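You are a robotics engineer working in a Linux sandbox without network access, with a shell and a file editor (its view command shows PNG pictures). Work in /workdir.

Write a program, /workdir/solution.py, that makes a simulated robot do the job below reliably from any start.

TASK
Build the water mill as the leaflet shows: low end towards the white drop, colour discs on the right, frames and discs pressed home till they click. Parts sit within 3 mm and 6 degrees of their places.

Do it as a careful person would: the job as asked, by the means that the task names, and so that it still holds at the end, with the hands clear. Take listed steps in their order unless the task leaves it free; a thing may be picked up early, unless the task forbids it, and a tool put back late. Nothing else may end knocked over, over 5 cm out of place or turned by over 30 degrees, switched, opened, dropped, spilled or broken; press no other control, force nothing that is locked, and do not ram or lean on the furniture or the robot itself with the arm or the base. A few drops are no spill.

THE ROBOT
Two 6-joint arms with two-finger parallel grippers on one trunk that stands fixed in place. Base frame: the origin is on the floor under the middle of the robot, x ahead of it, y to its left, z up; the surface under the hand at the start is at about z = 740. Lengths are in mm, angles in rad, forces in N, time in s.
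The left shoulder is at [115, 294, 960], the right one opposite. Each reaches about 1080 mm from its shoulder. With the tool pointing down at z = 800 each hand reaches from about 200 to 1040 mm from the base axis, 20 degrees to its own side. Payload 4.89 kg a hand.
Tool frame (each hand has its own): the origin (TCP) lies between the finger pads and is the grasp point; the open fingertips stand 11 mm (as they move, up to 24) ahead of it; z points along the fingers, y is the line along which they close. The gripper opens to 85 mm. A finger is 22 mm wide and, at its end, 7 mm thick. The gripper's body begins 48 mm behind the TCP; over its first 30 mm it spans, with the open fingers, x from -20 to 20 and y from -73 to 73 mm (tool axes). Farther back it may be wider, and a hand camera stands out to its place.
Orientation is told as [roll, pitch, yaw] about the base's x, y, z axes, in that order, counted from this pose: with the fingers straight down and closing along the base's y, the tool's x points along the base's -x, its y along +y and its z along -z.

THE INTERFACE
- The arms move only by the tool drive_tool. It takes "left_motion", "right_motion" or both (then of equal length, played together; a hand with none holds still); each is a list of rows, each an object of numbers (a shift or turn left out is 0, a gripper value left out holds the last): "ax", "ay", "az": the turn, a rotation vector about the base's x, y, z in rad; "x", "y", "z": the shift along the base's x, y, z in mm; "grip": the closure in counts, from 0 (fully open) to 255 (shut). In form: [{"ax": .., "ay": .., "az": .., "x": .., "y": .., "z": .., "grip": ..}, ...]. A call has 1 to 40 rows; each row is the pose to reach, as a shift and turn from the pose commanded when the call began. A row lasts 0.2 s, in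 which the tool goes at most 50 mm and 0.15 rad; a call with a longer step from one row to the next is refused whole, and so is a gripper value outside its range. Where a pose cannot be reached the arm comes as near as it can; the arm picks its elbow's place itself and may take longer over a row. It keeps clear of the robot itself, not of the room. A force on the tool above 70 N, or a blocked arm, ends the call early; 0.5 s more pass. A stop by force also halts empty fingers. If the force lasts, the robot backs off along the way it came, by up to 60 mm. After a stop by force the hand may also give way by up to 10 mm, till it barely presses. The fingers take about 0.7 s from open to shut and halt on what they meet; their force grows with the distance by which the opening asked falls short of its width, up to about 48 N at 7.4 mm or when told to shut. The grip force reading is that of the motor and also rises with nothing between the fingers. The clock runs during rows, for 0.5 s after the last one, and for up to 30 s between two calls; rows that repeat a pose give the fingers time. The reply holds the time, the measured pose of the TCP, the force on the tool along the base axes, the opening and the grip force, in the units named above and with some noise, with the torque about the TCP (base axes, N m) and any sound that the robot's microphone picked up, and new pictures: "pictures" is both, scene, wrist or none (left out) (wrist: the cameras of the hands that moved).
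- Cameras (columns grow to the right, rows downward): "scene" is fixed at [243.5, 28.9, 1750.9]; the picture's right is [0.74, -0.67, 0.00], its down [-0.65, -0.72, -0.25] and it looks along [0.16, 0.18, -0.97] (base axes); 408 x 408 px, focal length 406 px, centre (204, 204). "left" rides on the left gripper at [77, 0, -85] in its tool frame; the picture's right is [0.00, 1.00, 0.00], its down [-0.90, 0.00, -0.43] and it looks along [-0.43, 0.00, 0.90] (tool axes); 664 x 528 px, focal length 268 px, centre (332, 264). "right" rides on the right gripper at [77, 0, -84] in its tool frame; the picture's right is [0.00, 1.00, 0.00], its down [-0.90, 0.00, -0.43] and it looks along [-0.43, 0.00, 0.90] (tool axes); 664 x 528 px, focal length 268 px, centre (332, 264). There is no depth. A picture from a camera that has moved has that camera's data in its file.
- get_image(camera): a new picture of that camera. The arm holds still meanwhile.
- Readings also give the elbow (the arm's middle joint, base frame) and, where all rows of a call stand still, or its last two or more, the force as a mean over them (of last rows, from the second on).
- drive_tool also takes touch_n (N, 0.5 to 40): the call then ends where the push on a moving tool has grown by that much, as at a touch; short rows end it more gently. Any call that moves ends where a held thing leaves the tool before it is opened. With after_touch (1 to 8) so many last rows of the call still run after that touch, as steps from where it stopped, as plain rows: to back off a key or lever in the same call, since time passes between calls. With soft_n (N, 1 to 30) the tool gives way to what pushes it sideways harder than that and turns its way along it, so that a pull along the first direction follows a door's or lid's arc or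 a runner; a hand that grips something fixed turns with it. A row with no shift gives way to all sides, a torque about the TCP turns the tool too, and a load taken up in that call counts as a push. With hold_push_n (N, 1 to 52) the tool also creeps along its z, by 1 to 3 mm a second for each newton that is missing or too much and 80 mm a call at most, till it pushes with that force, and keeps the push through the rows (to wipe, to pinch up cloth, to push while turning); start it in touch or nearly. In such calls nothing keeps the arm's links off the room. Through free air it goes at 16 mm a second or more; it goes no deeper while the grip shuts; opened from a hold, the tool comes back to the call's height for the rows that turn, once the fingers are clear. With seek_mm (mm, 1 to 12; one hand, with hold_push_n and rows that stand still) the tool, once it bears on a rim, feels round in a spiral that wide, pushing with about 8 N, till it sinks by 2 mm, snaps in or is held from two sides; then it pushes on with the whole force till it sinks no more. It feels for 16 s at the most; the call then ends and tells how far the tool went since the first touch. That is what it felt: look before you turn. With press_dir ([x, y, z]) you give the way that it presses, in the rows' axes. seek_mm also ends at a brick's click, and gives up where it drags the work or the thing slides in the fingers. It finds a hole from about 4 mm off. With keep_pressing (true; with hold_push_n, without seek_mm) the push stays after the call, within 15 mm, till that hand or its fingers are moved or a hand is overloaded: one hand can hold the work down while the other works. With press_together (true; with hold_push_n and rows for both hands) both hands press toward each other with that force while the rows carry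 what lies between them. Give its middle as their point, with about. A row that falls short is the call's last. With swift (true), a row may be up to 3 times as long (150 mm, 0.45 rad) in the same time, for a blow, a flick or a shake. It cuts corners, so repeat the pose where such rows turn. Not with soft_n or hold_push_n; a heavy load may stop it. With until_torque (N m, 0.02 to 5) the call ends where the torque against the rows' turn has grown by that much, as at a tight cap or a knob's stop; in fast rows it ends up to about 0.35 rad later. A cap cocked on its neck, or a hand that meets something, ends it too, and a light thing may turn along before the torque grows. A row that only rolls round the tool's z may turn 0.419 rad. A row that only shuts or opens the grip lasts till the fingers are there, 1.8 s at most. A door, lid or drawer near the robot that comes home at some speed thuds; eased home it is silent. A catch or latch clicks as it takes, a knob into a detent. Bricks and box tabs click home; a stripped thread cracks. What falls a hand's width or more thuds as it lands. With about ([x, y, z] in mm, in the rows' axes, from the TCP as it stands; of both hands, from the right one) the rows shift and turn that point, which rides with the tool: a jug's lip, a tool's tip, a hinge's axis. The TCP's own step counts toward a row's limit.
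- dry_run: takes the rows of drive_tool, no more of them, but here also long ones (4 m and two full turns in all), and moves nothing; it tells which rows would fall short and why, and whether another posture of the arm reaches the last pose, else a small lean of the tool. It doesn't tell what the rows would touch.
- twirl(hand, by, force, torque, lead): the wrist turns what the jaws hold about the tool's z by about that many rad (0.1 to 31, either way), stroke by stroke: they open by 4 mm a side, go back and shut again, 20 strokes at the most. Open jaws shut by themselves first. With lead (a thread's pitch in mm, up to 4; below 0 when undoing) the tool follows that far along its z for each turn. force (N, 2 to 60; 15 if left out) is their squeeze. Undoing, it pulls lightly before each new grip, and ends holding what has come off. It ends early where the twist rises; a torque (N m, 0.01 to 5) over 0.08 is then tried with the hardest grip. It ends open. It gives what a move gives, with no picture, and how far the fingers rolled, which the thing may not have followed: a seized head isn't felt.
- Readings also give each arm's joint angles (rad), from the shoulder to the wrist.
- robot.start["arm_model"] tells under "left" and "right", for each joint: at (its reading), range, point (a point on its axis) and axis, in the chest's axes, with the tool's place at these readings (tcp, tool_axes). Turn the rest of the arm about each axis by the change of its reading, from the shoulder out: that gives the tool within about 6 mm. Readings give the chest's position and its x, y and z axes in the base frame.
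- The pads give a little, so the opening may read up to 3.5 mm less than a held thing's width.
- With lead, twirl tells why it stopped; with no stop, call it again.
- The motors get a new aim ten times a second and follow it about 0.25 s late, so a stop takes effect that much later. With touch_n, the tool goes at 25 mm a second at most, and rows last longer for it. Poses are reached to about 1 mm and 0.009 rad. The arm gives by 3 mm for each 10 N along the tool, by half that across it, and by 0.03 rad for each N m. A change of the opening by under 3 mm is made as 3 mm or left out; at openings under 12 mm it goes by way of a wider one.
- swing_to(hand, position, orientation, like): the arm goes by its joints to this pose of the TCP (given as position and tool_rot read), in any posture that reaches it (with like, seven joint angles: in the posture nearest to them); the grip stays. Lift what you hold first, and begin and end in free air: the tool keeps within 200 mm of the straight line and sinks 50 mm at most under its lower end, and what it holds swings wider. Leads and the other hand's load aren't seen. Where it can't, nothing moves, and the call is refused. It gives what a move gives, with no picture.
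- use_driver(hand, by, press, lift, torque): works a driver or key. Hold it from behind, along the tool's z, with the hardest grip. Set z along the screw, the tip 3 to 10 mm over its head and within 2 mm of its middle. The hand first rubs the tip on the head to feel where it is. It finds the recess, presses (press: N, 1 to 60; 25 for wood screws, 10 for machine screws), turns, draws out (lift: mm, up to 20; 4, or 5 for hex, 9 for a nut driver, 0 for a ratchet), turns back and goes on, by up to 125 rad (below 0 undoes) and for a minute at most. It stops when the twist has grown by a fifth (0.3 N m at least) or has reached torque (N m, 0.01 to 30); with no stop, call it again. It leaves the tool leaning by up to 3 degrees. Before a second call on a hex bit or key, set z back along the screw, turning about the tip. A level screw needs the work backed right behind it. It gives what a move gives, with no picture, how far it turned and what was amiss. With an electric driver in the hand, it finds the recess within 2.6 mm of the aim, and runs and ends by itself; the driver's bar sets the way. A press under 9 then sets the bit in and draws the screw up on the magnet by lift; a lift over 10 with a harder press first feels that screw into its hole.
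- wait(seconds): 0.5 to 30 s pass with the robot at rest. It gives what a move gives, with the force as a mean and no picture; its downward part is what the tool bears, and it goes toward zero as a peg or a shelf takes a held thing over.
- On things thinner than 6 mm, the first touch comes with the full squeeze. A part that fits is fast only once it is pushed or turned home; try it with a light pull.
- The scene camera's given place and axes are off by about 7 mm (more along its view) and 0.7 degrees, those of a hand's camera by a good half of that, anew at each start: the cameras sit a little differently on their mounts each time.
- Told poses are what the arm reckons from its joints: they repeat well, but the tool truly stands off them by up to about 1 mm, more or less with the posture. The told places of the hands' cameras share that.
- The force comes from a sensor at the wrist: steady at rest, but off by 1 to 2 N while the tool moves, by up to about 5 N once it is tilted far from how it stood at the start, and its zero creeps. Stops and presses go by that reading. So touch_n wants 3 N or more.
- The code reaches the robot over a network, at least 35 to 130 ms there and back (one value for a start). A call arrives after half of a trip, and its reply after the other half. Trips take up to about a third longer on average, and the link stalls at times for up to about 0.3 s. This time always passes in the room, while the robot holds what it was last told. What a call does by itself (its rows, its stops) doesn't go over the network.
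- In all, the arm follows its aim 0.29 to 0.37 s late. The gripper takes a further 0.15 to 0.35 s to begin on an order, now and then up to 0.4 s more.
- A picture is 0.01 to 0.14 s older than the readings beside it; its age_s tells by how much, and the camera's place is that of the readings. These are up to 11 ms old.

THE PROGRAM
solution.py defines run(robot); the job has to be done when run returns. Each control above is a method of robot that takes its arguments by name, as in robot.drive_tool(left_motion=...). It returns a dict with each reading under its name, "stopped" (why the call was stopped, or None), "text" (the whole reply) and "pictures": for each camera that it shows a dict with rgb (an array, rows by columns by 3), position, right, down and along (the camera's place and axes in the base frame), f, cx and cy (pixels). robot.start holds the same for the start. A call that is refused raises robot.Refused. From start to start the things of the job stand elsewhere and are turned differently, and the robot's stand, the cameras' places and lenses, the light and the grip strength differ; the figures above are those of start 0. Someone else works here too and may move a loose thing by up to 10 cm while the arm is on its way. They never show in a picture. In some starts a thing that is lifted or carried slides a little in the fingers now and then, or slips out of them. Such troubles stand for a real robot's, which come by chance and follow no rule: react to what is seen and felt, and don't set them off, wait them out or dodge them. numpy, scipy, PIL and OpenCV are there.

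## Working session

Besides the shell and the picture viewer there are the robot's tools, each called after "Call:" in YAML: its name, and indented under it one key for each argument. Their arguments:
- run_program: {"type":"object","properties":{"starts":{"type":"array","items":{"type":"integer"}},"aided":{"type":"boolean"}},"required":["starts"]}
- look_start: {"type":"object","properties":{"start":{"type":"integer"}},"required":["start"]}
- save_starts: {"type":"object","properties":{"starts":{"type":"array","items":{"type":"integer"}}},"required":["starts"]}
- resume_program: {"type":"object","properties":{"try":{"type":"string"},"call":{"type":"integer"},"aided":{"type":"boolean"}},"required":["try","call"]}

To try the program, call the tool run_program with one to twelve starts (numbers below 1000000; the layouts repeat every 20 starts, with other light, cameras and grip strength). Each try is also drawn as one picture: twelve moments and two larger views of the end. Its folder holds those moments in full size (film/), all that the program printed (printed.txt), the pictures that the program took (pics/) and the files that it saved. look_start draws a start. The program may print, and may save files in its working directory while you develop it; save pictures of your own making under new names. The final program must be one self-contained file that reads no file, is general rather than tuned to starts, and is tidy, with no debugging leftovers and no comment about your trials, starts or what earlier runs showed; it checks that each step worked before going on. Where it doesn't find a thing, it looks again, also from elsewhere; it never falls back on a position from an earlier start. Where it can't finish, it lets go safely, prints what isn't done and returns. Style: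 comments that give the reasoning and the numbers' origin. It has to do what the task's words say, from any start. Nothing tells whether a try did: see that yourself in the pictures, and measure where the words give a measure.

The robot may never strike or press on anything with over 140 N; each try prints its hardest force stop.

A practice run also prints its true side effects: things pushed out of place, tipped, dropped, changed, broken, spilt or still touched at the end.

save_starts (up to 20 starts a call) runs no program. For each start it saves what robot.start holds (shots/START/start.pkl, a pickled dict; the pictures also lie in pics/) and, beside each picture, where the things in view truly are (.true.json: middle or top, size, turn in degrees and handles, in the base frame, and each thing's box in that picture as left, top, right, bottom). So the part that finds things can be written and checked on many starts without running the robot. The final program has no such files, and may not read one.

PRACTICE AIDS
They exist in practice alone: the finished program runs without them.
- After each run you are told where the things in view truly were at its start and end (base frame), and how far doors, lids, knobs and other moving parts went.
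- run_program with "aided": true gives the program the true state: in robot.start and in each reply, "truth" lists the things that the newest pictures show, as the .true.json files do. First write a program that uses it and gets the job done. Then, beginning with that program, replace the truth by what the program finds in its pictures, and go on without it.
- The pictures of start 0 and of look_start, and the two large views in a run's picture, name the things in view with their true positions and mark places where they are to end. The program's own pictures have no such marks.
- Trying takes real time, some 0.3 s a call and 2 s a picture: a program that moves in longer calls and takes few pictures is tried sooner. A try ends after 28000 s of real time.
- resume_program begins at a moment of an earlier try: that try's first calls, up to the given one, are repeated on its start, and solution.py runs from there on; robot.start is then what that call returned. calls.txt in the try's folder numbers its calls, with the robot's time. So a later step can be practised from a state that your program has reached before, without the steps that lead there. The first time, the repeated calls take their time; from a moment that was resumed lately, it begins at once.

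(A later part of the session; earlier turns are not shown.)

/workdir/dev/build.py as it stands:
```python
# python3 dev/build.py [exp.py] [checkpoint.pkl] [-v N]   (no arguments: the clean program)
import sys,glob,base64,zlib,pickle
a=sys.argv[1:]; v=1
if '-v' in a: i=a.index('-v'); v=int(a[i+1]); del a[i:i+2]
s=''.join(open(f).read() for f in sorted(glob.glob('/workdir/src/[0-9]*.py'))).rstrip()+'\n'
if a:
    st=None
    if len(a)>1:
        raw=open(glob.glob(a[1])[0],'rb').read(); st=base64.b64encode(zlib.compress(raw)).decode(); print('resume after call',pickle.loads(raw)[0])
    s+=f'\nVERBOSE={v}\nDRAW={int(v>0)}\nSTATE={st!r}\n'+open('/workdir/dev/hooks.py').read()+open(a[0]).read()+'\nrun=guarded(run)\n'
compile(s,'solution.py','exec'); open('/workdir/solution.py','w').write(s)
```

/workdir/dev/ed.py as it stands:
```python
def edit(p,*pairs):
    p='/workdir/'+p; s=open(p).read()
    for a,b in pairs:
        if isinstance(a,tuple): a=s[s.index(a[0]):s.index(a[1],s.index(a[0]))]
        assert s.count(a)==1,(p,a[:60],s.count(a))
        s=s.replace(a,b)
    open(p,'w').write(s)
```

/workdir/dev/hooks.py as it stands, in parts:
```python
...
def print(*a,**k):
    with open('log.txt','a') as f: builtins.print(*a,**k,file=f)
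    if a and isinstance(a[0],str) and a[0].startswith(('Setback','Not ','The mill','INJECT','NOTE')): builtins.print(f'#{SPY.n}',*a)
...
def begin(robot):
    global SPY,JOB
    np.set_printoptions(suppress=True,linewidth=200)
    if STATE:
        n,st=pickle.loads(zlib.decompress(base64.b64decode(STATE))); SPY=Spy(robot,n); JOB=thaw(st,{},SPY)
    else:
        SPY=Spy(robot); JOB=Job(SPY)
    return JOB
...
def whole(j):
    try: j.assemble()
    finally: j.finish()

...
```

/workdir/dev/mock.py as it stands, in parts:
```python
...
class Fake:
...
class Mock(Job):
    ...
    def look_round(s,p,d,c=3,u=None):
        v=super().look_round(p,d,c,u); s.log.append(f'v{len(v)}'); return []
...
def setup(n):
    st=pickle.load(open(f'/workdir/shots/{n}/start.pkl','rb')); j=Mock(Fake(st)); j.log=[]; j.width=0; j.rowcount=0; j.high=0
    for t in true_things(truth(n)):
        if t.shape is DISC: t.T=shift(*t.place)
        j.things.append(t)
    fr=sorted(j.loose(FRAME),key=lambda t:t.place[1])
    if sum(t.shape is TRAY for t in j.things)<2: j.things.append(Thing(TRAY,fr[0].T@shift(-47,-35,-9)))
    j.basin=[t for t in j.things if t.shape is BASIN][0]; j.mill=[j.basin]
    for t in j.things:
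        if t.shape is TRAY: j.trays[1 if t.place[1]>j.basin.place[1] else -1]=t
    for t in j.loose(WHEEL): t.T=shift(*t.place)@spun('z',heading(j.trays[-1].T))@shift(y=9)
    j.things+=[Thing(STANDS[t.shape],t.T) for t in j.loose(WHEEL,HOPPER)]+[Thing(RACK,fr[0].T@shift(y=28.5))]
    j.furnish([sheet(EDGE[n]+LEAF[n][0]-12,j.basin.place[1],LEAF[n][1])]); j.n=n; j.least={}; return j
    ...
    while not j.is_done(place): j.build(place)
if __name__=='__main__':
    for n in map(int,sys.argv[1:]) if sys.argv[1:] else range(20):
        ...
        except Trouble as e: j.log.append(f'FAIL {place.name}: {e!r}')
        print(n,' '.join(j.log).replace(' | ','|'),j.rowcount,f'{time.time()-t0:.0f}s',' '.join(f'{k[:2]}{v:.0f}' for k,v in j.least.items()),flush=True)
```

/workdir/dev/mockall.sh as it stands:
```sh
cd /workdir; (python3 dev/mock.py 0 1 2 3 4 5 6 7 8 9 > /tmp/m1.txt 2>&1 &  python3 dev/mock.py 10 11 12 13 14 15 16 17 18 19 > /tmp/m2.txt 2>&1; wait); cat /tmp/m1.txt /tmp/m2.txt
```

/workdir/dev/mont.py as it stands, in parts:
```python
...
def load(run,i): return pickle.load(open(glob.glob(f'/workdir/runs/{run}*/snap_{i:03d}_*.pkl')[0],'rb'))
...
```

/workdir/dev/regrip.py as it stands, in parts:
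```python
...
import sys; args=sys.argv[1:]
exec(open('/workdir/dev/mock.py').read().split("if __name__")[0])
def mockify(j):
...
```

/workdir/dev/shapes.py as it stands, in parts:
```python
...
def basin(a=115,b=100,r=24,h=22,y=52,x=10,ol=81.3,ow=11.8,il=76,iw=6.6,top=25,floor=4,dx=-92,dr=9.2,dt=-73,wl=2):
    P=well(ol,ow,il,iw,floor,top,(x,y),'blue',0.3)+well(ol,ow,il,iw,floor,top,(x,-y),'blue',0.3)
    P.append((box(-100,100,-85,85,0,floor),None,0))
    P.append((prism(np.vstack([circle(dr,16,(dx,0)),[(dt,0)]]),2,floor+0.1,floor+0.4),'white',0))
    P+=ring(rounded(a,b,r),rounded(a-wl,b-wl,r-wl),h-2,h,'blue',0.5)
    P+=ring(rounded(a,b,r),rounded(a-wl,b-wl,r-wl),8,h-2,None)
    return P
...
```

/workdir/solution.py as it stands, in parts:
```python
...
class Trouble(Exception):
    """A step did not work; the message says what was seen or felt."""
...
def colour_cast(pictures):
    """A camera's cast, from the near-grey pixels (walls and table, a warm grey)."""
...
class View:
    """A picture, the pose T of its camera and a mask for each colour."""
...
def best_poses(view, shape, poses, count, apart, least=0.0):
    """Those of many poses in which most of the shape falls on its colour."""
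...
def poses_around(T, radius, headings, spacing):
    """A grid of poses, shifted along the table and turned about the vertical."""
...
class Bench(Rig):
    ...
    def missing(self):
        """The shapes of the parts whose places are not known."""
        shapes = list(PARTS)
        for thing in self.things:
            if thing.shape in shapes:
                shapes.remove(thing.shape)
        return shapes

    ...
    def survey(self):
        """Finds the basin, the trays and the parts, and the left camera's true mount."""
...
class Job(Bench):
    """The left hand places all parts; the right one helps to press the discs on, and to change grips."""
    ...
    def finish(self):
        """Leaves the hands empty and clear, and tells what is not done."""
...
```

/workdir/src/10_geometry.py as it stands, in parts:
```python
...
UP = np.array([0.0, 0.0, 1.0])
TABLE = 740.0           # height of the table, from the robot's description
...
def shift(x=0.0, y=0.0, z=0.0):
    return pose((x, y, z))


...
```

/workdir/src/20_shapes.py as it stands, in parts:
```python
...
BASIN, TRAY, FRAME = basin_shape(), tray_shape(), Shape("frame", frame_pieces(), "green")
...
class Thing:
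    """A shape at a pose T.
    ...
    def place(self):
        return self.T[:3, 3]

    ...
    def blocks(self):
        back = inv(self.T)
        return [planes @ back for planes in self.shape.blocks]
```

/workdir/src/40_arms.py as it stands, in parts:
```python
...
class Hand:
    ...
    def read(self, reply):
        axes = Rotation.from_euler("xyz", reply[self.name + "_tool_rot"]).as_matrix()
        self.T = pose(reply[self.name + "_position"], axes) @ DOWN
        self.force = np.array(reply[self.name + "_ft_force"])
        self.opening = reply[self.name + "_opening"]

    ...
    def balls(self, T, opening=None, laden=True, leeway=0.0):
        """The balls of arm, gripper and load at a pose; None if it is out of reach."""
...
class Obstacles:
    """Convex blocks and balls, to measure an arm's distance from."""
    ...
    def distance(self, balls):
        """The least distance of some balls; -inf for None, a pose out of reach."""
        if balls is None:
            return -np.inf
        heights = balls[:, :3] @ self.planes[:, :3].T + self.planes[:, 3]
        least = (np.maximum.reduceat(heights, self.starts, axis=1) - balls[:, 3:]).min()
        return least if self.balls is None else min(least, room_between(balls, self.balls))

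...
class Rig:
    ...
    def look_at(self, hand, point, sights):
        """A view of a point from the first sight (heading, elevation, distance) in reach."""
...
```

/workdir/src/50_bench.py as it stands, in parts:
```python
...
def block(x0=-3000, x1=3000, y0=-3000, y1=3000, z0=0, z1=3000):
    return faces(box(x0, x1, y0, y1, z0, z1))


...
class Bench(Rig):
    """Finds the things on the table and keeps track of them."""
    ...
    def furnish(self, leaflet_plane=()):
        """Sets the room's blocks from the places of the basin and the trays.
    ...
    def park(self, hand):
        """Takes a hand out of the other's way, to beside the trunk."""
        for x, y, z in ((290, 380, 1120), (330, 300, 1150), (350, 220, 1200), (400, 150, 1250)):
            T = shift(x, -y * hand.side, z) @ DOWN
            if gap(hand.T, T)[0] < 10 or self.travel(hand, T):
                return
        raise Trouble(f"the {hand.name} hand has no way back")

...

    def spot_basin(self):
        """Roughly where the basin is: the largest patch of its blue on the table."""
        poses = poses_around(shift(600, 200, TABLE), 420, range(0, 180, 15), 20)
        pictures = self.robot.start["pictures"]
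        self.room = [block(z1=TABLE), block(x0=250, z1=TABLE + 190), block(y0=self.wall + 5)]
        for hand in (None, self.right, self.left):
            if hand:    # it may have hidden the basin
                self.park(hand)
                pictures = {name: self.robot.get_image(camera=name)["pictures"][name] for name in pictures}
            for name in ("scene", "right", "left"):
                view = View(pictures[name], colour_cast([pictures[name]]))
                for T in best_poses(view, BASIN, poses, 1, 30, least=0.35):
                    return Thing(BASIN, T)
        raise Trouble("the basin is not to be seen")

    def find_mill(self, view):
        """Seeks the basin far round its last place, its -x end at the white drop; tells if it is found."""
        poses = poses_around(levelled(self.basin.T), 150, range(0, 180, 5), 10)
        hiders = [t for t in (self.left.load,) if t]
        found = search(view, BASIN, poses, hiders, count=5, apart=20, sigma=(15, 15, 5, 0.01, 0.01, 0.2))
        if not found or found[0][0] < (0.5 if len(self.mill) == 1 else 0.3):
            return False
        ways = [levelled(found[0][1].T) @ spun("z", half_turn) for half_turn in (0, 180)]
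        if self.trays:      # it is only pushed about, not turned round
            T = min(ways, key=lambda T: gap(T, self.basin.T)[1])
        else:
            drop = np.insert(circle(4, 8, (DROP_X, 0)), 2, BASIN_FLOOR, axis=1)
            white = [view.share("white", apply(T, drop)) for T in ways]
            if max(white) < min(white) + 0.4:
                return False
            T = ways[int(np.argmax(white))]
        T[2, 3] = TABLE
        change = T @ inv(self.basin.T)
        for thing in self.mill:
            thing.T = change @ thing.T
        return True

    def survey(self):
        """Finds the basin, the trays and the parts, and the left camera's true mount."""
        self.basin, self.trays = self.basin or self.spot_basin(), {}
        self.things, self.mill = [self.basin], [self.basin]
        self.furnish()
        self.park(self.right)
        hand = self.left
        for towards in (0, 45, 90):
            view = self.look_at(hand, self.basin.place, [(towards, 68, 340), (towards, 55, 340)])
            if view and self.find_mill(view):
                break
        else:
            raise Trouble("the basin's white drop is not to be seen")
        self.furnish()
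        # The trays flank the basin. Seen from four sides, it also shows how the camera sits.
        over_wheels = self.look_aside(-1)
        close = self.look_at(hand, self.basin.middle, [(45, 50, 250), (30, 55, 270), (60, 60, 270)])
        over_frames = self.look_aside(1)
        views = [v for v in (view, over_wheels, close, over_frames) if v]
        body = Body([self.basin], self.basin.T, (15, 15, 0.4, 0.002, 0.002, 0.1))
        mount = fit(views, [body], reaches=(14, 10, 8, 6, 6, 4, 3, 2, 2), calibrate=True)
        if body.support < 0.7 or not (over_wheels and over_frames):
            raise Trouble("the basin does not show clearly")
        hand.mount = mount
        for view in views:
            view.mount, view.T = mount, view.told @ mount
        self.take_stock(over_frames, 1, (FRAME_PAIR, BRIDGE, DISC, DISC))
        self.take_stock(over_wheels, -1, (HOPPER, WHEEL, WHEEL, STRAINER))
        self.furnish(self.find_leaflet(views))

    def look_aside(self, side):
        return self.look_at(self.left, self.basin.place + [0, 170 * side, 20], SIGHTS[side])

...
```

Call:
save_starts:
  starts: [520,521,522,523,524,525,526,527,528,529,530,531,532,533,534,535,536,537,538,539]

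```text
shots/520: start.pkl, pics/000_scene.true.json, pics/000_right.true.json, pics/000_left.true.json
shots/521: start.pkl, pics/000_scene.true.json, pics/000_right.true.json, pics/000_left.true.json
shots/522: start.pkl, pics/000_scene.true.json, pics/000_right.true.json, pics/000_left.true.json
shots/523: start.pkl, pics/000_scene.true.json, pics/000_right.true.json, pics/000_left.true.json
shots/524: start.pkl, pics/000_scene.true.json, pics/000_right.true.json, pics/000_left.true.json
shots/525: start.pkl, pics/000_scene.true.json, pics/000_right.true.json, pics/000_left.true.json
shots/526: start.pkl, pics/000_scene.true.json, pics/000_right.true.json, pics/000_left.true.json
shots/527: start.pkl, pics/000_scene.true.json, pics/000_right.true.json, pics/000_left.true.json
shots/528: start.pkl, pics/000_scene.true.json, pics/000_right.true.json, pics/000_left.true.json
shots/529: start.pkl, pics/000_scene.true.json, pics/000_right.true.json, pics/000_left.true.json
shots/530: start.pkl, pics/000_scene.true.json, pics/000_right.true.json, pics/000_left.true.json
shots/531: start.pkl, pics/000_scene.true.json, pics/000_right.true.json, pics/000_left.true.json
shots/532: start.pkl, pics/000_scene.true.json, pics/000_right.true.json, pics/000_left.true.json
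shots/533: start.pkl, pics/000_scene.true.json, pics/000_right.true.json, pics/000_left.true.json
shots/534: start.pkl, pics/000_scene.true.json, pics/000_right.true.json, pics/000_left.true.json
shots/535: start.pkl, pics/000_scene.true.json, pics/000_right.true.json, pics/000_left.true.json
shots/536: start.pkl, pics/000_scene.true.json, pics/000_right.true.json, pics/000_left.true.json
shots/537: start.pkl, pics/000_scene.true.json, pics/000_right.true.json, pics/000_left.true.json
shots/538: start.pkl, pics/000_scene.true.json, pics/000_right.true.json, pics/000_left.true.json
shots/539: start.pkl, pics/000_scene.true.json, pics/000_right.true.json, pics/000_left.true.json
```

```bash
cd /workdir; cat > dev/mockstart.py <<'E'
# offline check of the start phase: real spot_basin, then the survey's moves from the start's own poses
exec(open('/workdir/dev/mock.py').read().split("if __name__")[0])
class M2(Mock):
    def drive(s,paths,grip=None,**o):
        for h,p in paths.items():
            for T in p:
                b=h.balls(T,laden=False,leeway=0.3)
                s.least['things']=min(s.least.get('things',999),s.real.distance(b))
        return super().drive(paths,grip,**o)
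def fresh(n):
    st=pickle.load(open(f'/workdir/shots/{n}/start.pkl','rb')); j=M2(Fake(st)); j.log=[]; j.width=0; j.rowcount=0; j.high=0; j.n=n%20; j.least={}
    ref=setup(n%20); j.real=Obstacles([b for t in ref.things for b in t.blocks()]); return j,ref
for n in map(int,sys.argv[1:]):
    j,ref=fresh(n); out=[]
    try: B=j.spot_basin().T; out.append(f'spot {norm(B[:2,3]-ref.basin.place[:2]):.0f}')
    except AttributeError: B=ref.basin.T; out.append('hidden')
    except Trouble as e: B=ref.basin.T; out.append(repr(e))
    least={}
    for mode,(dx,dy) in [(0,(0,0)),(0,(-25,-25)),(0,(25,25)),(0,(-25,25)),(0,(25,-25)),(1,(0,0)),(2,(0,0))]:
        j,_=fresh(n); s=''
        try:
            if mode:
                j.room=[block(z1=TABLE), block(x0=250, z1=TABLE + 190), block(y0=j.wall + 5)]
                j.park(j.right)
                if mode==2: j.park(j.left)
            j.basin=Thing(BASIN,shift(dx,dy)@B); j.things,j.mill=[j.basin],[j.basin]; j.furnish(); j.park(j.right); h=j.left
            for k,t in enumerate((0,45,90)):
                if j.look_at(h,j.basin.place,[(t,68,340),(t,55,340)]): s+=str(k); break
            else: s+='X'
            j.basin.T=ref.basin.T; j.furnish()
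            s+='+' if j.look_aside(-1) else 'X'
            s+='+' if j.look_at(h,j.basin.middle,[(45, 50, 250), (30, 55, 270), (60, 60, 270)]) else 'x'
            s+='+' if j.look_aside(1) else 'X'
            if mode==0 and dx==0:
                for side in (1,-1):
                    tray=j.trays[side]=ref.trays[side]; j.things.append(tray); j.furnish(); x,y,_=tray.place
                    j.look_round(tray.place+60*UP,330,2,block(x - 160, x + 160, y - 140, y + 140, z1=TABLE + 190))
        except Trouble as e: s+=repr(e)
        out.append(s+''.join(j.log))
        for k,v in j.least.items(): least[k]=min(least.get(k,999),v)
    print(n,' '.join(out),' '.join(f'{k[:2]}{v:.0f}' for k,v in least.items()),flush=True)
E
(python3 dev/mockstart.py 119 $(seq 500 519) > /tmp/s1.txt 2>&1 & python3 dev/mockstart.py $(seq 520 539) > /tmp/s2.txt 2>&1; wait); cat /tmp/s1.txt /tmp/s2.txt
```

```text
119 spot 15 0+++v2v2 0+++ 0+++ 0+++ 0+++ 0+++ 0+++ th71 wa29 ba362 co95 ov25 ha44
500 spot 10 0+++v2v2 0+++ 0+++ 0+++ 0+++ 0+++ 0+++ th69 wa20 ba339 co99 ov43 ha65
501 spot 16 0+++v2v2 0+++ 0+++ 0+++ 0+++ 0+++ 0+++ th77 wa45 ba402 co103 ov94 ha107
502 spot 5 0+++v2v2 0+++ 0+++ 0+++ 0+++ 0+++ 0+++ th86 wa109 ba405 co95 ov20 ha42
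503 spot 5 0+++v2v2 0+++ 0+++ 0+++ 0+++ 0+++ 0+++ th72 wa112 ba369 co96 ov40 ha63
504 spot 17 0+++v2v2 0+++ 0+++ 0+++ 0+++ 0+++ 0+++ th72 wa61 ba382 co117 ov76 ha65
505 spot 5 0+++v2v2 0+++ 0+++ 0+++ 0+++ 0+++ 0+++ th69 wa57 ba363 co114 ov48 ha71
506 spot 10 0+++v2v2 0+++ 0+++ 0+++ 0+++ 0+++ 0+++ th77 wa63 ba426 co105 ov146 ha169
507 spot 11 0+++v2v2 0+++ 0+++ 0+++ 0+++ 0+++ 0+++ th86 wa72 ba334 co95 ov29 ha52
508 spot 10 0+++v2v2 0+++ 0+++ 0+++ 0+++ 0+++ 0+++ th71 wa37 ba264 co96 ov17 ha39
509 spot 18 0+++v2v2 0+++ 0+++ 0+++ 0+++ 0+++ 0+++ th86 wa57 ba400 co95 ov35 ha58
510 spot 8 0+++v2v2 0+++ 0+++ 0+++ 0+++ 0+++ 0+++ th70 wa49 ba403 co106 ov58 ha57
511 spot 7 0+++v2v2 0+++ 0+++ 0+++ 0+++ 0+++ 0+++ th68 wa123 ba370 co95 ov27 ha50
512 spot 7 0+++v2v2 0+++ 0+++ 0+++ 0+++ 0+++ 0+++ th86 wa49 ba366 co95 ov28 ha42
513 spot 25 0+++v2v2 0+++ 0+++ 0+++ 0+++ 0+++ 0+++ th86 wa104 ba388 co95 ov33 ha56
514 spot 6 0+++v2v2 0+++ 0+++ 0+++ 0+++ 0+++ 0+++ th86 wa98 ba391 co95 ov42 ha60
515 spot 7 0+++v2v2 0+++ 0+++ 0+++ 0+++ 0+++ 0+++ th86 wa86 ba389 co74 ov46 ha42
516 spot 7 0+++v2v2 0+++ 0+++ 0+++ 0+++ 0+++ 0+++ th77 wa73 ba398 co95 ov26 ha49
517 spot 25 0+++v2v2 0+++ 0+++ 0+++ 0+++ 0+++ 0+++ th48 wa66 ba288 co96 ov13 ha12
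518 spot 6 0+++v2v2 0+++ 0+++ 0+++ 0+++ 0+++ 0+++ th86 wa51 ba389 co96 ov46 ha55
519 spot 8 0+++v2v2 0+++ 0+++ 0+++ 0+++ 0+++ 0+++ th39 wa29 ba297 co96 ov25 ha36
520 spot 10 0+++v2v2 0+++ 0+++ 0+++ 0+++ 0+++ 0+++ th68 wa54 ba339 co99 ov43 ha66
521 spot 12 0+++v2v2 0+++ 0+++ 0+++ 0+++ 0+++ 0+++ th77 wa45 ba402 co103 ov94 ha90
522 spot 5 0+++v2v2 0+++ 0+++ 0+++ 0+++ 0+++ 0+++ th86 wa109 ba405 co95 ov20 ha42
523 spot 5 0+++v2v2 0+++ 0+++ 0+++ 0+++ 0+++ 0+++ th72 wa112 ba369 co94 ov40 ha47
524 spot 26 0+++v2v2 0+++ 0+++ 0+++ 0+++ 0+++ 0+++ th72 wa61 ba382 co117 ov71 ha79
525 spot 19 0+++v2v2 0+++ 0+++ 0+++ 0+++ 0+++ 0+++ th69 wa57 ba363 co114 ov46 ha55
526 spot 10 0+++v2v2 0+++ 0+++ 0+++ 0+++ 0+++ 0+++ th77 wa35 ba426 co105 ov146 ha169
527 spot 13 0+++v2v2 0+++ 0+++ 0+++ 0+++ 0+++ 0+++ th86 wa61 ba340 co96 ov29 ha52
528 spot 10 0+++v2v2 0+++ 0+++ 0+++ 0+++ 0+++ 0+++ th71 wa30 ba342 co96 ov24 ha43
529 spot 34 0+++v2v2 0+++ 0+++ 0+++ 0+++ 0+++ 0+++ th86 wa57 ba400 co95 ov35 ha58
530 spot 8 0+++v2v2 0+++ 0+++ 0+++ 0+++ 0+++ 0+++ th70 wa26 ba422 co102 ov92 ha83
531 spot 7 0+++v2v2 0+++ 0+++ 0+++ 0+++ 0+++ 0+++ th68 wa123 ba370 co95 ov27 ha50
532 spot 13 0+++v2v2 0+++ 0+++ 0+++ 0+++ 0+++ 0+++ th86 wa52 ba366 co95 ov28 ha42
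533 spot 3 0+++v2v2 0+++ 0+++ 0+++ 0+++ 0+++ 0+++ th86 wa104 ba388 co95 ov33 ha51
534 spot 6 0+++v2v2 0+++ 0+++ 0+++ 0+++ 0+++ 0+++ th86 wa98 ba391 co95 ov42 ha60
535 spot 22 0+++v2v2 0+++ 0+++ 0+++ 0+++ 0+++ 0+++ th86 wa44 ba389 co96 ov46 ha42
536 spot 16 0+++v2v2 0+++ 0+++ 0+++ 0+++ 0+++ 0+++ th77 wa73 ba398 co95 ov26 ha49
537 spot 5 0+++v2v2 0+++ 0+++ 0+++ 0+++ 0+++ 0+++ th68 wa102 ba360 co96 ov34 ha29
538 spot 6 0+++v2v2 0+++ 0+++ 0+++ 0+++ 0+++ 0+++ th86 wa38 ba389 co95 ov46 ha55
539 spot 30 0+++v2v2 0+++ 0+++ 0+++ 0+++ 0+++ 0+++ th71 wa57 ba361 co95 ov25 ha44
```

```bash
cd /workdir; cat > /tmp/e.py <<'E'
exec(open('dev/ed.py').read())
edit('src/50_bench.py',
(("    def spot_basin(self):","    def find_mill(self, view):"),
'''    def spot_basin(self):
        """Roughly where the basin is: the largest patch of its blue on the table.

        A hand may hide it, or have been mistaken for it, so each further look is with one more out of the way.
        """
        poses = poses_around(shift(600, 200, TABLE), 420, range(0, 180, 15), 20)
        pictures = self.robot.start["pictures"]
        self.room = self.room or [block(z1=TABLE), block(x0=250, z1=TABLE + 190), block(y0=self.wall + 5)]
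        for hand in (self.left,) if self.basin else (None, self.right, self.left):
            if hand:
                self.park(hand)
                pictures = {name: self.robot.get_image(camera=name)["pictures"][name] for name in pictures}
            for name in ("scene", "right", "left"):
                view = View(pictures[name], colour_cast([pictures[name]]))
                for T in best_poses(view, BASIN, poses, 1, 30, least=0.35):
                    return Thing(BASIN, T)
        if self.basin:
            return self.basin
        raise Trouble("the basin is not to be seen")

'''),
("self.basin, self.trays = self.basin or self.spot_basin(), {}","self.basin, self.trays = self.spot_basin(), {}"))
E
python3 /tmp/e.py; bash dev/mockall.sh; python3 dev/mockstart.py 119 500 517; python3 dev/build.py; awk 'length>120' solution.py | wc -l; cat dev/x3.py
```

```text
0 | g0 h75 l0|g0 h75 l0|g0 h183|g0 h203|g0 h163 l40 r32|g0 h218 l40 r25|g0 h217|g0 h244|g2 h298|v3 898 8s wa7 ba289 co25 ov42 ha49
1 | g0 h140 l0|g0 h125 l0|g0 h183|g0 h188|g5 h52 l32 r40|g3 h127 l40 r40|g0 h217|g0 h244|g6 h298|v3 980 8s wa17 ba356 co11 ov45 ha52
2 | g0 h75 l0|g0 h75 l0|g0 h183|g0 h203|g0 h163 l40 r32|g0 h218 l40 r28|g0 h217|g0 h244|g0 h298|v3 913 11s wa52 ba346 co19 ov46 ha44
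3 | g0 h75 l0|g0 h75 l0|g0 h183|g0 h203|g1 h163 l40 r32|g0 h218 l40 r32|g0 h217|g0 h244|g6 h298|v3 916 10s wa58 ba307 co17 ov36 ha36
4 | g0 h75 l0|g0 h75 l0|g0 h183|g0 h203|g3 h187 l40 r32|g0 h218 l40 r32|g0 h217|g0 h244|g2 h298|v3 884 8s wa25 ba341 co30 ov41 ha48
5 | g0 h75 l0|g0 h75 l0|g0 h183|g0 h203|g1 h188 l40 r32|g0 h218 l40 r32|g0 h202|g0 h244|g6 h298|v3 909 9s wa28 ba294 co28 ov40 ha43
6 | g0 h75 l0|g0 h75 l0|g0 h113|g5 h212|g0 h143 l32 r32|g0 h218 l32 r40|g0 h202|g0 h244|g6 h298|v3 908 10s wa57 ba355 co24 ov36 ha38
7 | g0 h75 l0|g0 h75 l0|g0 h163|g0 h188|g0 h163 l40 r32|g6 h218 l40 r25|g0 h202|g0 h244|g0 h298|v3 903 10s wa27 ba351 co23 ov42 ha40
8 | g0 h75 l0|g0 h75 l0|g0 h183|g0 h203|g51 h209 l40 r32|g1 h218 l32 r32|g0 h202|g0 h244|g6 h298|v3 921 10s wa52 ba314 co28 ov28 ha37
9 | g0 h75 l0|g0 h75 l0|g0 h163|g1 h204|g0 h163 l40 r32|g0 h218 l40 r25|g0 h202|g0 h244|g2 h298|v3 894 10s wa25 ba361 co27 ov47 ha54
10 | g0 h75 l0|g0 h75 l0|g0 h163|g1 h204|g0 h163 l40 r32|g0 h218 l40 r32|g0 h202|g0 h244|g2 h298|v3 892 9s wa9 ba389 co34 ov42 ha54
11 | g0 h75 l0|g0 h75 l0|g0 h183|g0 h203|g0 h162 l40 r32|g0 h218 l40 r20|g0 h217|g0 h244|g2 h298|v3 917 9s wa62 ba308 co22 ov41 ha34
12 | g0 h75 l0|g0 h75 l0|g0 h163|g0 h188|g0 h143 l40 r32|g0 h218 l40 r25|g0 h217|g0 h244|g0 h298|v3 901 8s wa35 ba334 co22 ov36 ha38
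13 | g0 h75 l0|g0 h75 l0|g0 h163|g0 h188|g0 h163 l40 r16|g0 h218 l40 r23|g0 h217|g0 h244|g0 h298|v3 905 11s wa59 ba343 co48 ov45 ha42
14 | g0 h75 l0|g0 h75 l0|g0 h163|g0 h188|g0 h143 l40 r32|g0 h218 l40 r23|g0 h202|g0 h244|g0 h298|v3 900 10s wa49 ba361 co24 ov51 ha48
15 | g0 h75 l0|g0 h75 l0|g0 h163|g0 h188|g0 h188 l40 r25|g0 h218 l40 r28|g0 h217|g0 h244|g0 h298|v3 901 13s wa51 ba344 co33 ov36 ha40
16 | g0 h75 l0|g0 h75 l0|g0 h183|g0 h203|g1 h188 l40 r25|g0 h218 l40 r25|g0 h202|g0 h244|g2 h298|v3 916 11s wa37 ba348 co33 ov46 ha52
17 | g0 h75 l0|g0 h75 l0|g0 h183|g0 h203|g80 h180 l40 r16|g4 h218 l40 r32|g0 h202|g0 h244|g2 h298|v3 913 15s wa66 ba294 co56 ov34 ha51
18 | g0 h75 l0|g0 h75 l0|g0 h163|g0 h188|g0 h143 l32 r32|g0 h218 l32 r25|g0 h202|g0 h244|g0 h298|v3 891 12s wa24 ba355 co22 ov54 ha62
19 | g0 h75 l0|g0 h75 l0|g0 h183|g0 h203|g0 h163 l20 r32|g6 h218 l40 r25|g0 h202|g0 h244|g6 h298|v3 911 10s wa44 ba321 co16 ov48 ha50
119 spot 15 0+++v2v2 0+++ 0+++ 0+++ 0+++ 0+++ 0+++ th71 wa29 ba362 co95 ov25 ha44
500 spot 10 0+++v2v2 0+++ 0+++ 0+++ 0+++ 0+++ 0+++ th69 wa20 ba339 co99 ov43 ha65
517 spot 25 0+++v2v2 0+++ 0+++ 0+++ 0+++ 0+++ 0+++ th48 wa66 ba288 co96 ov13 ha12
0
def run(robot):
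    whole(begin(robot))
```

```bash
cd /workdir; cp solution.py /tmp/solution_v61.py; cat > dev/x19.py <<'E'
def run(robot):
    job=Job(robot); real=job.find_mill; n=[0]
    def fm(view):
        n[0]+=1
        return n[0]>3 and real(view)
    job.find_mill=fm
    for k in range(3):
        try:
            job.survey(); print('ok',job.basin.place.round(1),len(job.missing())); break
        except Trouble as e: print('trouble',e,job.basin.place.round(1))
    job.finish()
E
python3 dev/build.py dev/x19.py
```

```text
(no output)
```

Call:
run_program:
  starts: [119]

```text
start 119: the program crashed; ended at 9 s after 6 calls; force stops 0; side effects: none; picture: runs/064_start119/film.png
truly, at the start (base frame, mm): mill basin middle [394.0, 146.0, 753.0], turned -95.0 degrees; paddle wheel middle [504.0, -128.0, 787.0], turned 92.0 degrees; paddle wheel middle [404.0, -125.0, 787.0], turned 92.0 degrees; yellow bridge middle [433.0, 357.0, 773.0], turned 3.0 degrees; orange hopper middle [309.0, -50.0, 784.0], turned -92.0 degrees; hopper strainer middle [307.0, -180.0, 763.0], turned -89.0 degrees; side frame middle [427.0, 513.0, 836.0], turned -87.0 degrees; colour disc middle [287.0, 469.0, 753.0], turned -62.0 degrees; side frame middle [430.0, 456.0, 836.0], turned -87.0 degrees; colour disc middle [292.0, 369.0, 753.0], turned -37.0 degrees; wheel tray middle [412.0, -118.0, 753.0], turned -92.0 degrees; frame tray middle [385.0, 419.0, 752.0], turned -87.0 degrees; water mill leaflet middle [742.0, 67.0, 873.0], turned -80.0 degrees
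truly, at the end (base frame, mm): mill basin middle [394.0, 146.0, 753.0], turned -95.0 degrees; paddle wheel middle [504.0, -128.0, 787.0], turned 92.0 degrees; paddle wheel middle [404.0, -125.0, 787.0], turned 92.0 degrees; yellow bridge middle [433.0, 357.0, 773.0], turned 3.0 degrees; orange hopper middle [309.0, -50.0, 784.0], turned -92.0 degrees; hopper strainer middle [307.0, -180.0, 763.0], turned -89.0 degrees; side frame middle [427.0, 513.0, 836.0], turned -87.0 degrees; colour disc middle [287.0, 469.0, 753.0], turned -62.0 degrees; side frame middle [430.0, 456.0, 836.0], turned -87.0 degrees; colour disc middle [292.0, 369.0, 753.0], turned -37.0 degrees; mini oven door middle [477.0, -561.0, 1053.0], turned to -0.0 degrees (shut 0.0, open 88.0); wheel tray middle [412.0, -118.0, 753.0], turned -92.0 degrees; frame tray middle [385.0, 419.0, 752.0], turned -87.0 degrees; water mill leaflet middle [742.0, 67.0, 873.0], turned -80.0 degrees
truly, parts that move: mini oven door turns from 0 (shut) to 88 (open) degrees: -0 at the start, -0 to -0 on the way, -0 at the end
Traceback (most recent call last):
  File "solution.py", line 2427, in run
    try: f(robot)
         ~^^^^^^^
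  File "solution.py", line 2466, in run
    job.survey(); print('ok',job.basin.place.round(1),len(job.missing())); break
    ~~~~~~~~~~^^
  File "solution.py", line 2436, in survey
    if not getattr(self,'was_surveyed',False): _survey(self); self.was_surveyed=True
                                               ~~~~~~~^^^^^^
  File "solution.py", line 1416, in survey
    view = self.look_at(hand, self.basin.place, [(towards, 68, 340), (towards, 55, 340)])
  File "solution.py", line 1233, in look_at
    return self.look(hand)
           ~~~~~~~~~^^^^^^
  File "solution.py", line 2420, in look
    if DRAW: pickle.dump((SPY.last['pictures'][hand.name],hand.name,freeze(self,set()),SPY.last.get('truth')),open(f'view_{SPY.n:03d}.pkl','wb'))
                          ^^^
NameError: name 'SPY' is not defined. Did you mean: 'Spy'?

During handling of the above exception, another exception occurred:

Traceback (most recent call last):
  File "solution.py", line 2429, in run
    print(''.join(traceback.format_exception(e))); builtins.print(f'after #{SPY.n}, mill {len(JOB.mill)}:',repr(e)[:200])
                                                                            ^^^
NameError: name 'SPY' is not defined. Did you mean: 'Spy'?
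```

```bash
cd /workdir; sed -i 's/job=Job(robot); real/job=begin(robot); real/' dev/x19.py; sed -i "s/print('ok'/builtins.print('ok'/; s/print('trouble'/builtins.print('trouble'/" dev/x19.py; python3 dev/build.py dev/x19.py
```

```text
(no output)
```

Call:
run_program:
  starts: [119]

```text
start 119: the program ran to its end; ended at 10 s after 6 calls; force stops 0; side effects: none; picture: runs/065_start119/film.png
truly, at the start (base frame, mm): mill basin middle [394.0, 146.0, 753.0], turned -95.0 degrees; paddle wheel middle [504.0, -128.0, 787.0], turned 92.0 degrees; paddle wheel middle [404.0, -125.0, 787.0], turned 92.0 degrees; yellow bridge middle [433.0, 357.0, 773.0], turned 3.0 degrees; orange hopper middle [309.0, -50.0, 784.0], turned -92.0 degrees; hopper strainer middle [307.0, -180.0, 763.0], turned -89.0 degrees; side frame middle [427.0, 513.0, 836.0], turned -87.0 degrees; colour disc middle [287.0, 469.0, 753.0], turned -62.0 degrees; side frame middle [430.0, 456.0, 836.0], turned -87.0 degrees; colour disc middle [292.0, 369.0, 753.0], turned -37.0 degrees; wheel tray middle [412.0, -118.0, 753.0], turned -92.0 degrees; frame tray middle [385.0, 419.0, 752.0], turned -87.0 degrees; water mill leaflet middle [742.0, 67.0, 873.0], turned -80.0 degrees
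truly, at the end (base frame, mm): mill basin middle [394.0, 146.0, 753.0], turned -95.0 degrees; paddle wheel middle [504.0, -128.0, 787.0], turned 92.0 degrees; paddle wheel middle [404.0, -125.0, 787.0], turned 92.0 degrees; yellow bridge middle [433.0, 357.0, 773.0], turned 3.0 degrees; orange hopper middle [309.0, -50.0, 784.0], turned -92.0 degrees; hopper strainer middle [307.0, -180.0, 763.0], turned -89.0 degrees; side frame middle [427.0, 513.0, 836.0], turned -87.0 degrees; colour disc middle [287.0, 469.0, 753.0], turned -62.0 degrees; side frame middle [430.0, 456.0, 836.0], turned -87.0 degrees; colour disc middle [292.0, 369.0, 753.0], turned -37.0 degrees; mini oven door middle [477.0, -561.0, 1053.0], turned to -0.0 degrees (shut 0.0, open 88.0); wheel tray middle [412.0, -118.0, 753.0], turned -92.0 degrees; frame tray middle [385.0, 419.0, 752.0], turned -87.0 degrees; water mill leaflet middle [742.0, 67.0, 873.0], turned -80.0 degrees
truly, parts that move: mini oven door turns from 0 (shut) to 88 (open) degrees: -0 at the start, -0 to -0 on the way, -0 at the end
after #6, mill 1: AttributeError("Can't get local object 'run.<locals>.fm'")
```

```bash
cd /workdir; cat > dev/x19.py <<'E'
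def run(robot):
    real=Bench.find_mill; n=[0]
    def fm(s,view):
        n[0]+=1
        return n[0]>3 and real(s,view)
    Bench.find_mill=fm
    whole(begin(robot))
E
python3 dev/build.py dev/x19.py
```

```text
(no output)
```

Call:
run_program:
  starts: [119]

```text
start 119: the program ran to its end; ended at 473 s after 285 calls; force stops 0; side effects: none; picture: runs/066_start119/film.png
truly, at the start (base frame, mm): mill basin middle [394.0, 146.0, 753.0], turned -95.0 degrees; paddle wheel middle [504.0, -128.0, 787.0], turned 92.0 degrees; paddle wheel middle [404.0, -125.0, 787.0], turned 92.0 degrees; yellow bridge middle [433.0, 357.0, 773.0], turned 3.0 degrees; orange hopper middle [309.0, -50.0, 784.0], turned -92.0 degrees; hopper strainer middle [307.0, -180.0, 763.0], turned -89.0 degrees; side frame middle [427.0, 513.0, 836.0], turned -87.0 degrees; colour disc middle [287.0, 469.0, 753.0], turned -62.0 degrees; side frame middle [430.0, 456.0, 836.0], turned -87.0 degrees; colour disc middle [292.0, 369.0, 753.0], turned -37.0 degrees; wheel tray middle [412.0, -118.0, 753.0], turned -92.0 degrees; frame tray middle [385.0, 419.0, 752.0], turned -87.0 degrees; water mill leaflet middle [742.0, 67.0, 873.0], turned -80.0 degrees
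truly, at the end (base frame, mm): mill basin middle [398.0, 146.0, 753.0], turned -95.0 degrees; paddle wheel middle [427.0, 135.0, 891.0], turned -5.0 degrees; paddle wheel middle [357.0, 141.0, 816.0], turned -4.0 degrees; yellow bridge middle [431.0, 143.0, 936.0], turned -95.0 degrees; orange hopper middle [406.0, 146.0, 982.0], turned -95.0 degrees; hopper strainer middle [407.0, 145.0, 1020.0], turned -95.0 degrees; side frame middle [414.0, 196.0, 835.0], turned -95.0 degrees; colour disc middle [421.0, 71.0, 891.0], turned -5.0 degrees; side frame middle [405.0, 93.0, 835.0], turned -95.0 degrees; colour disc middle [352.0, 76.0, 816.0], turned 176.0 degrees; mini oven door middle [477.0, -561.0, 1053.0], turned to -0.0 degrees (shut 0.0, open 88.0); frame tray middle [385.0, 419.0, 752.0], turned -87.0 degrees
truly, parts that move: mini oven door turns from 0 (shut) to 88 (open) degrees: -0 at the start, -0 to -0 on the way, -0 at the end
#12 Setback: the basin's white drop is not to be seen.
#285 The mill is built.
```

```bash
cd /workdir; python3 dev/build.py; cmp solution.py /tmp/solution_v61.py && echo same; wc -l solution.py; grep -n "SPY\|pickle\|open(" solution.py | head
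```

```text
same
2330 solution.py
```

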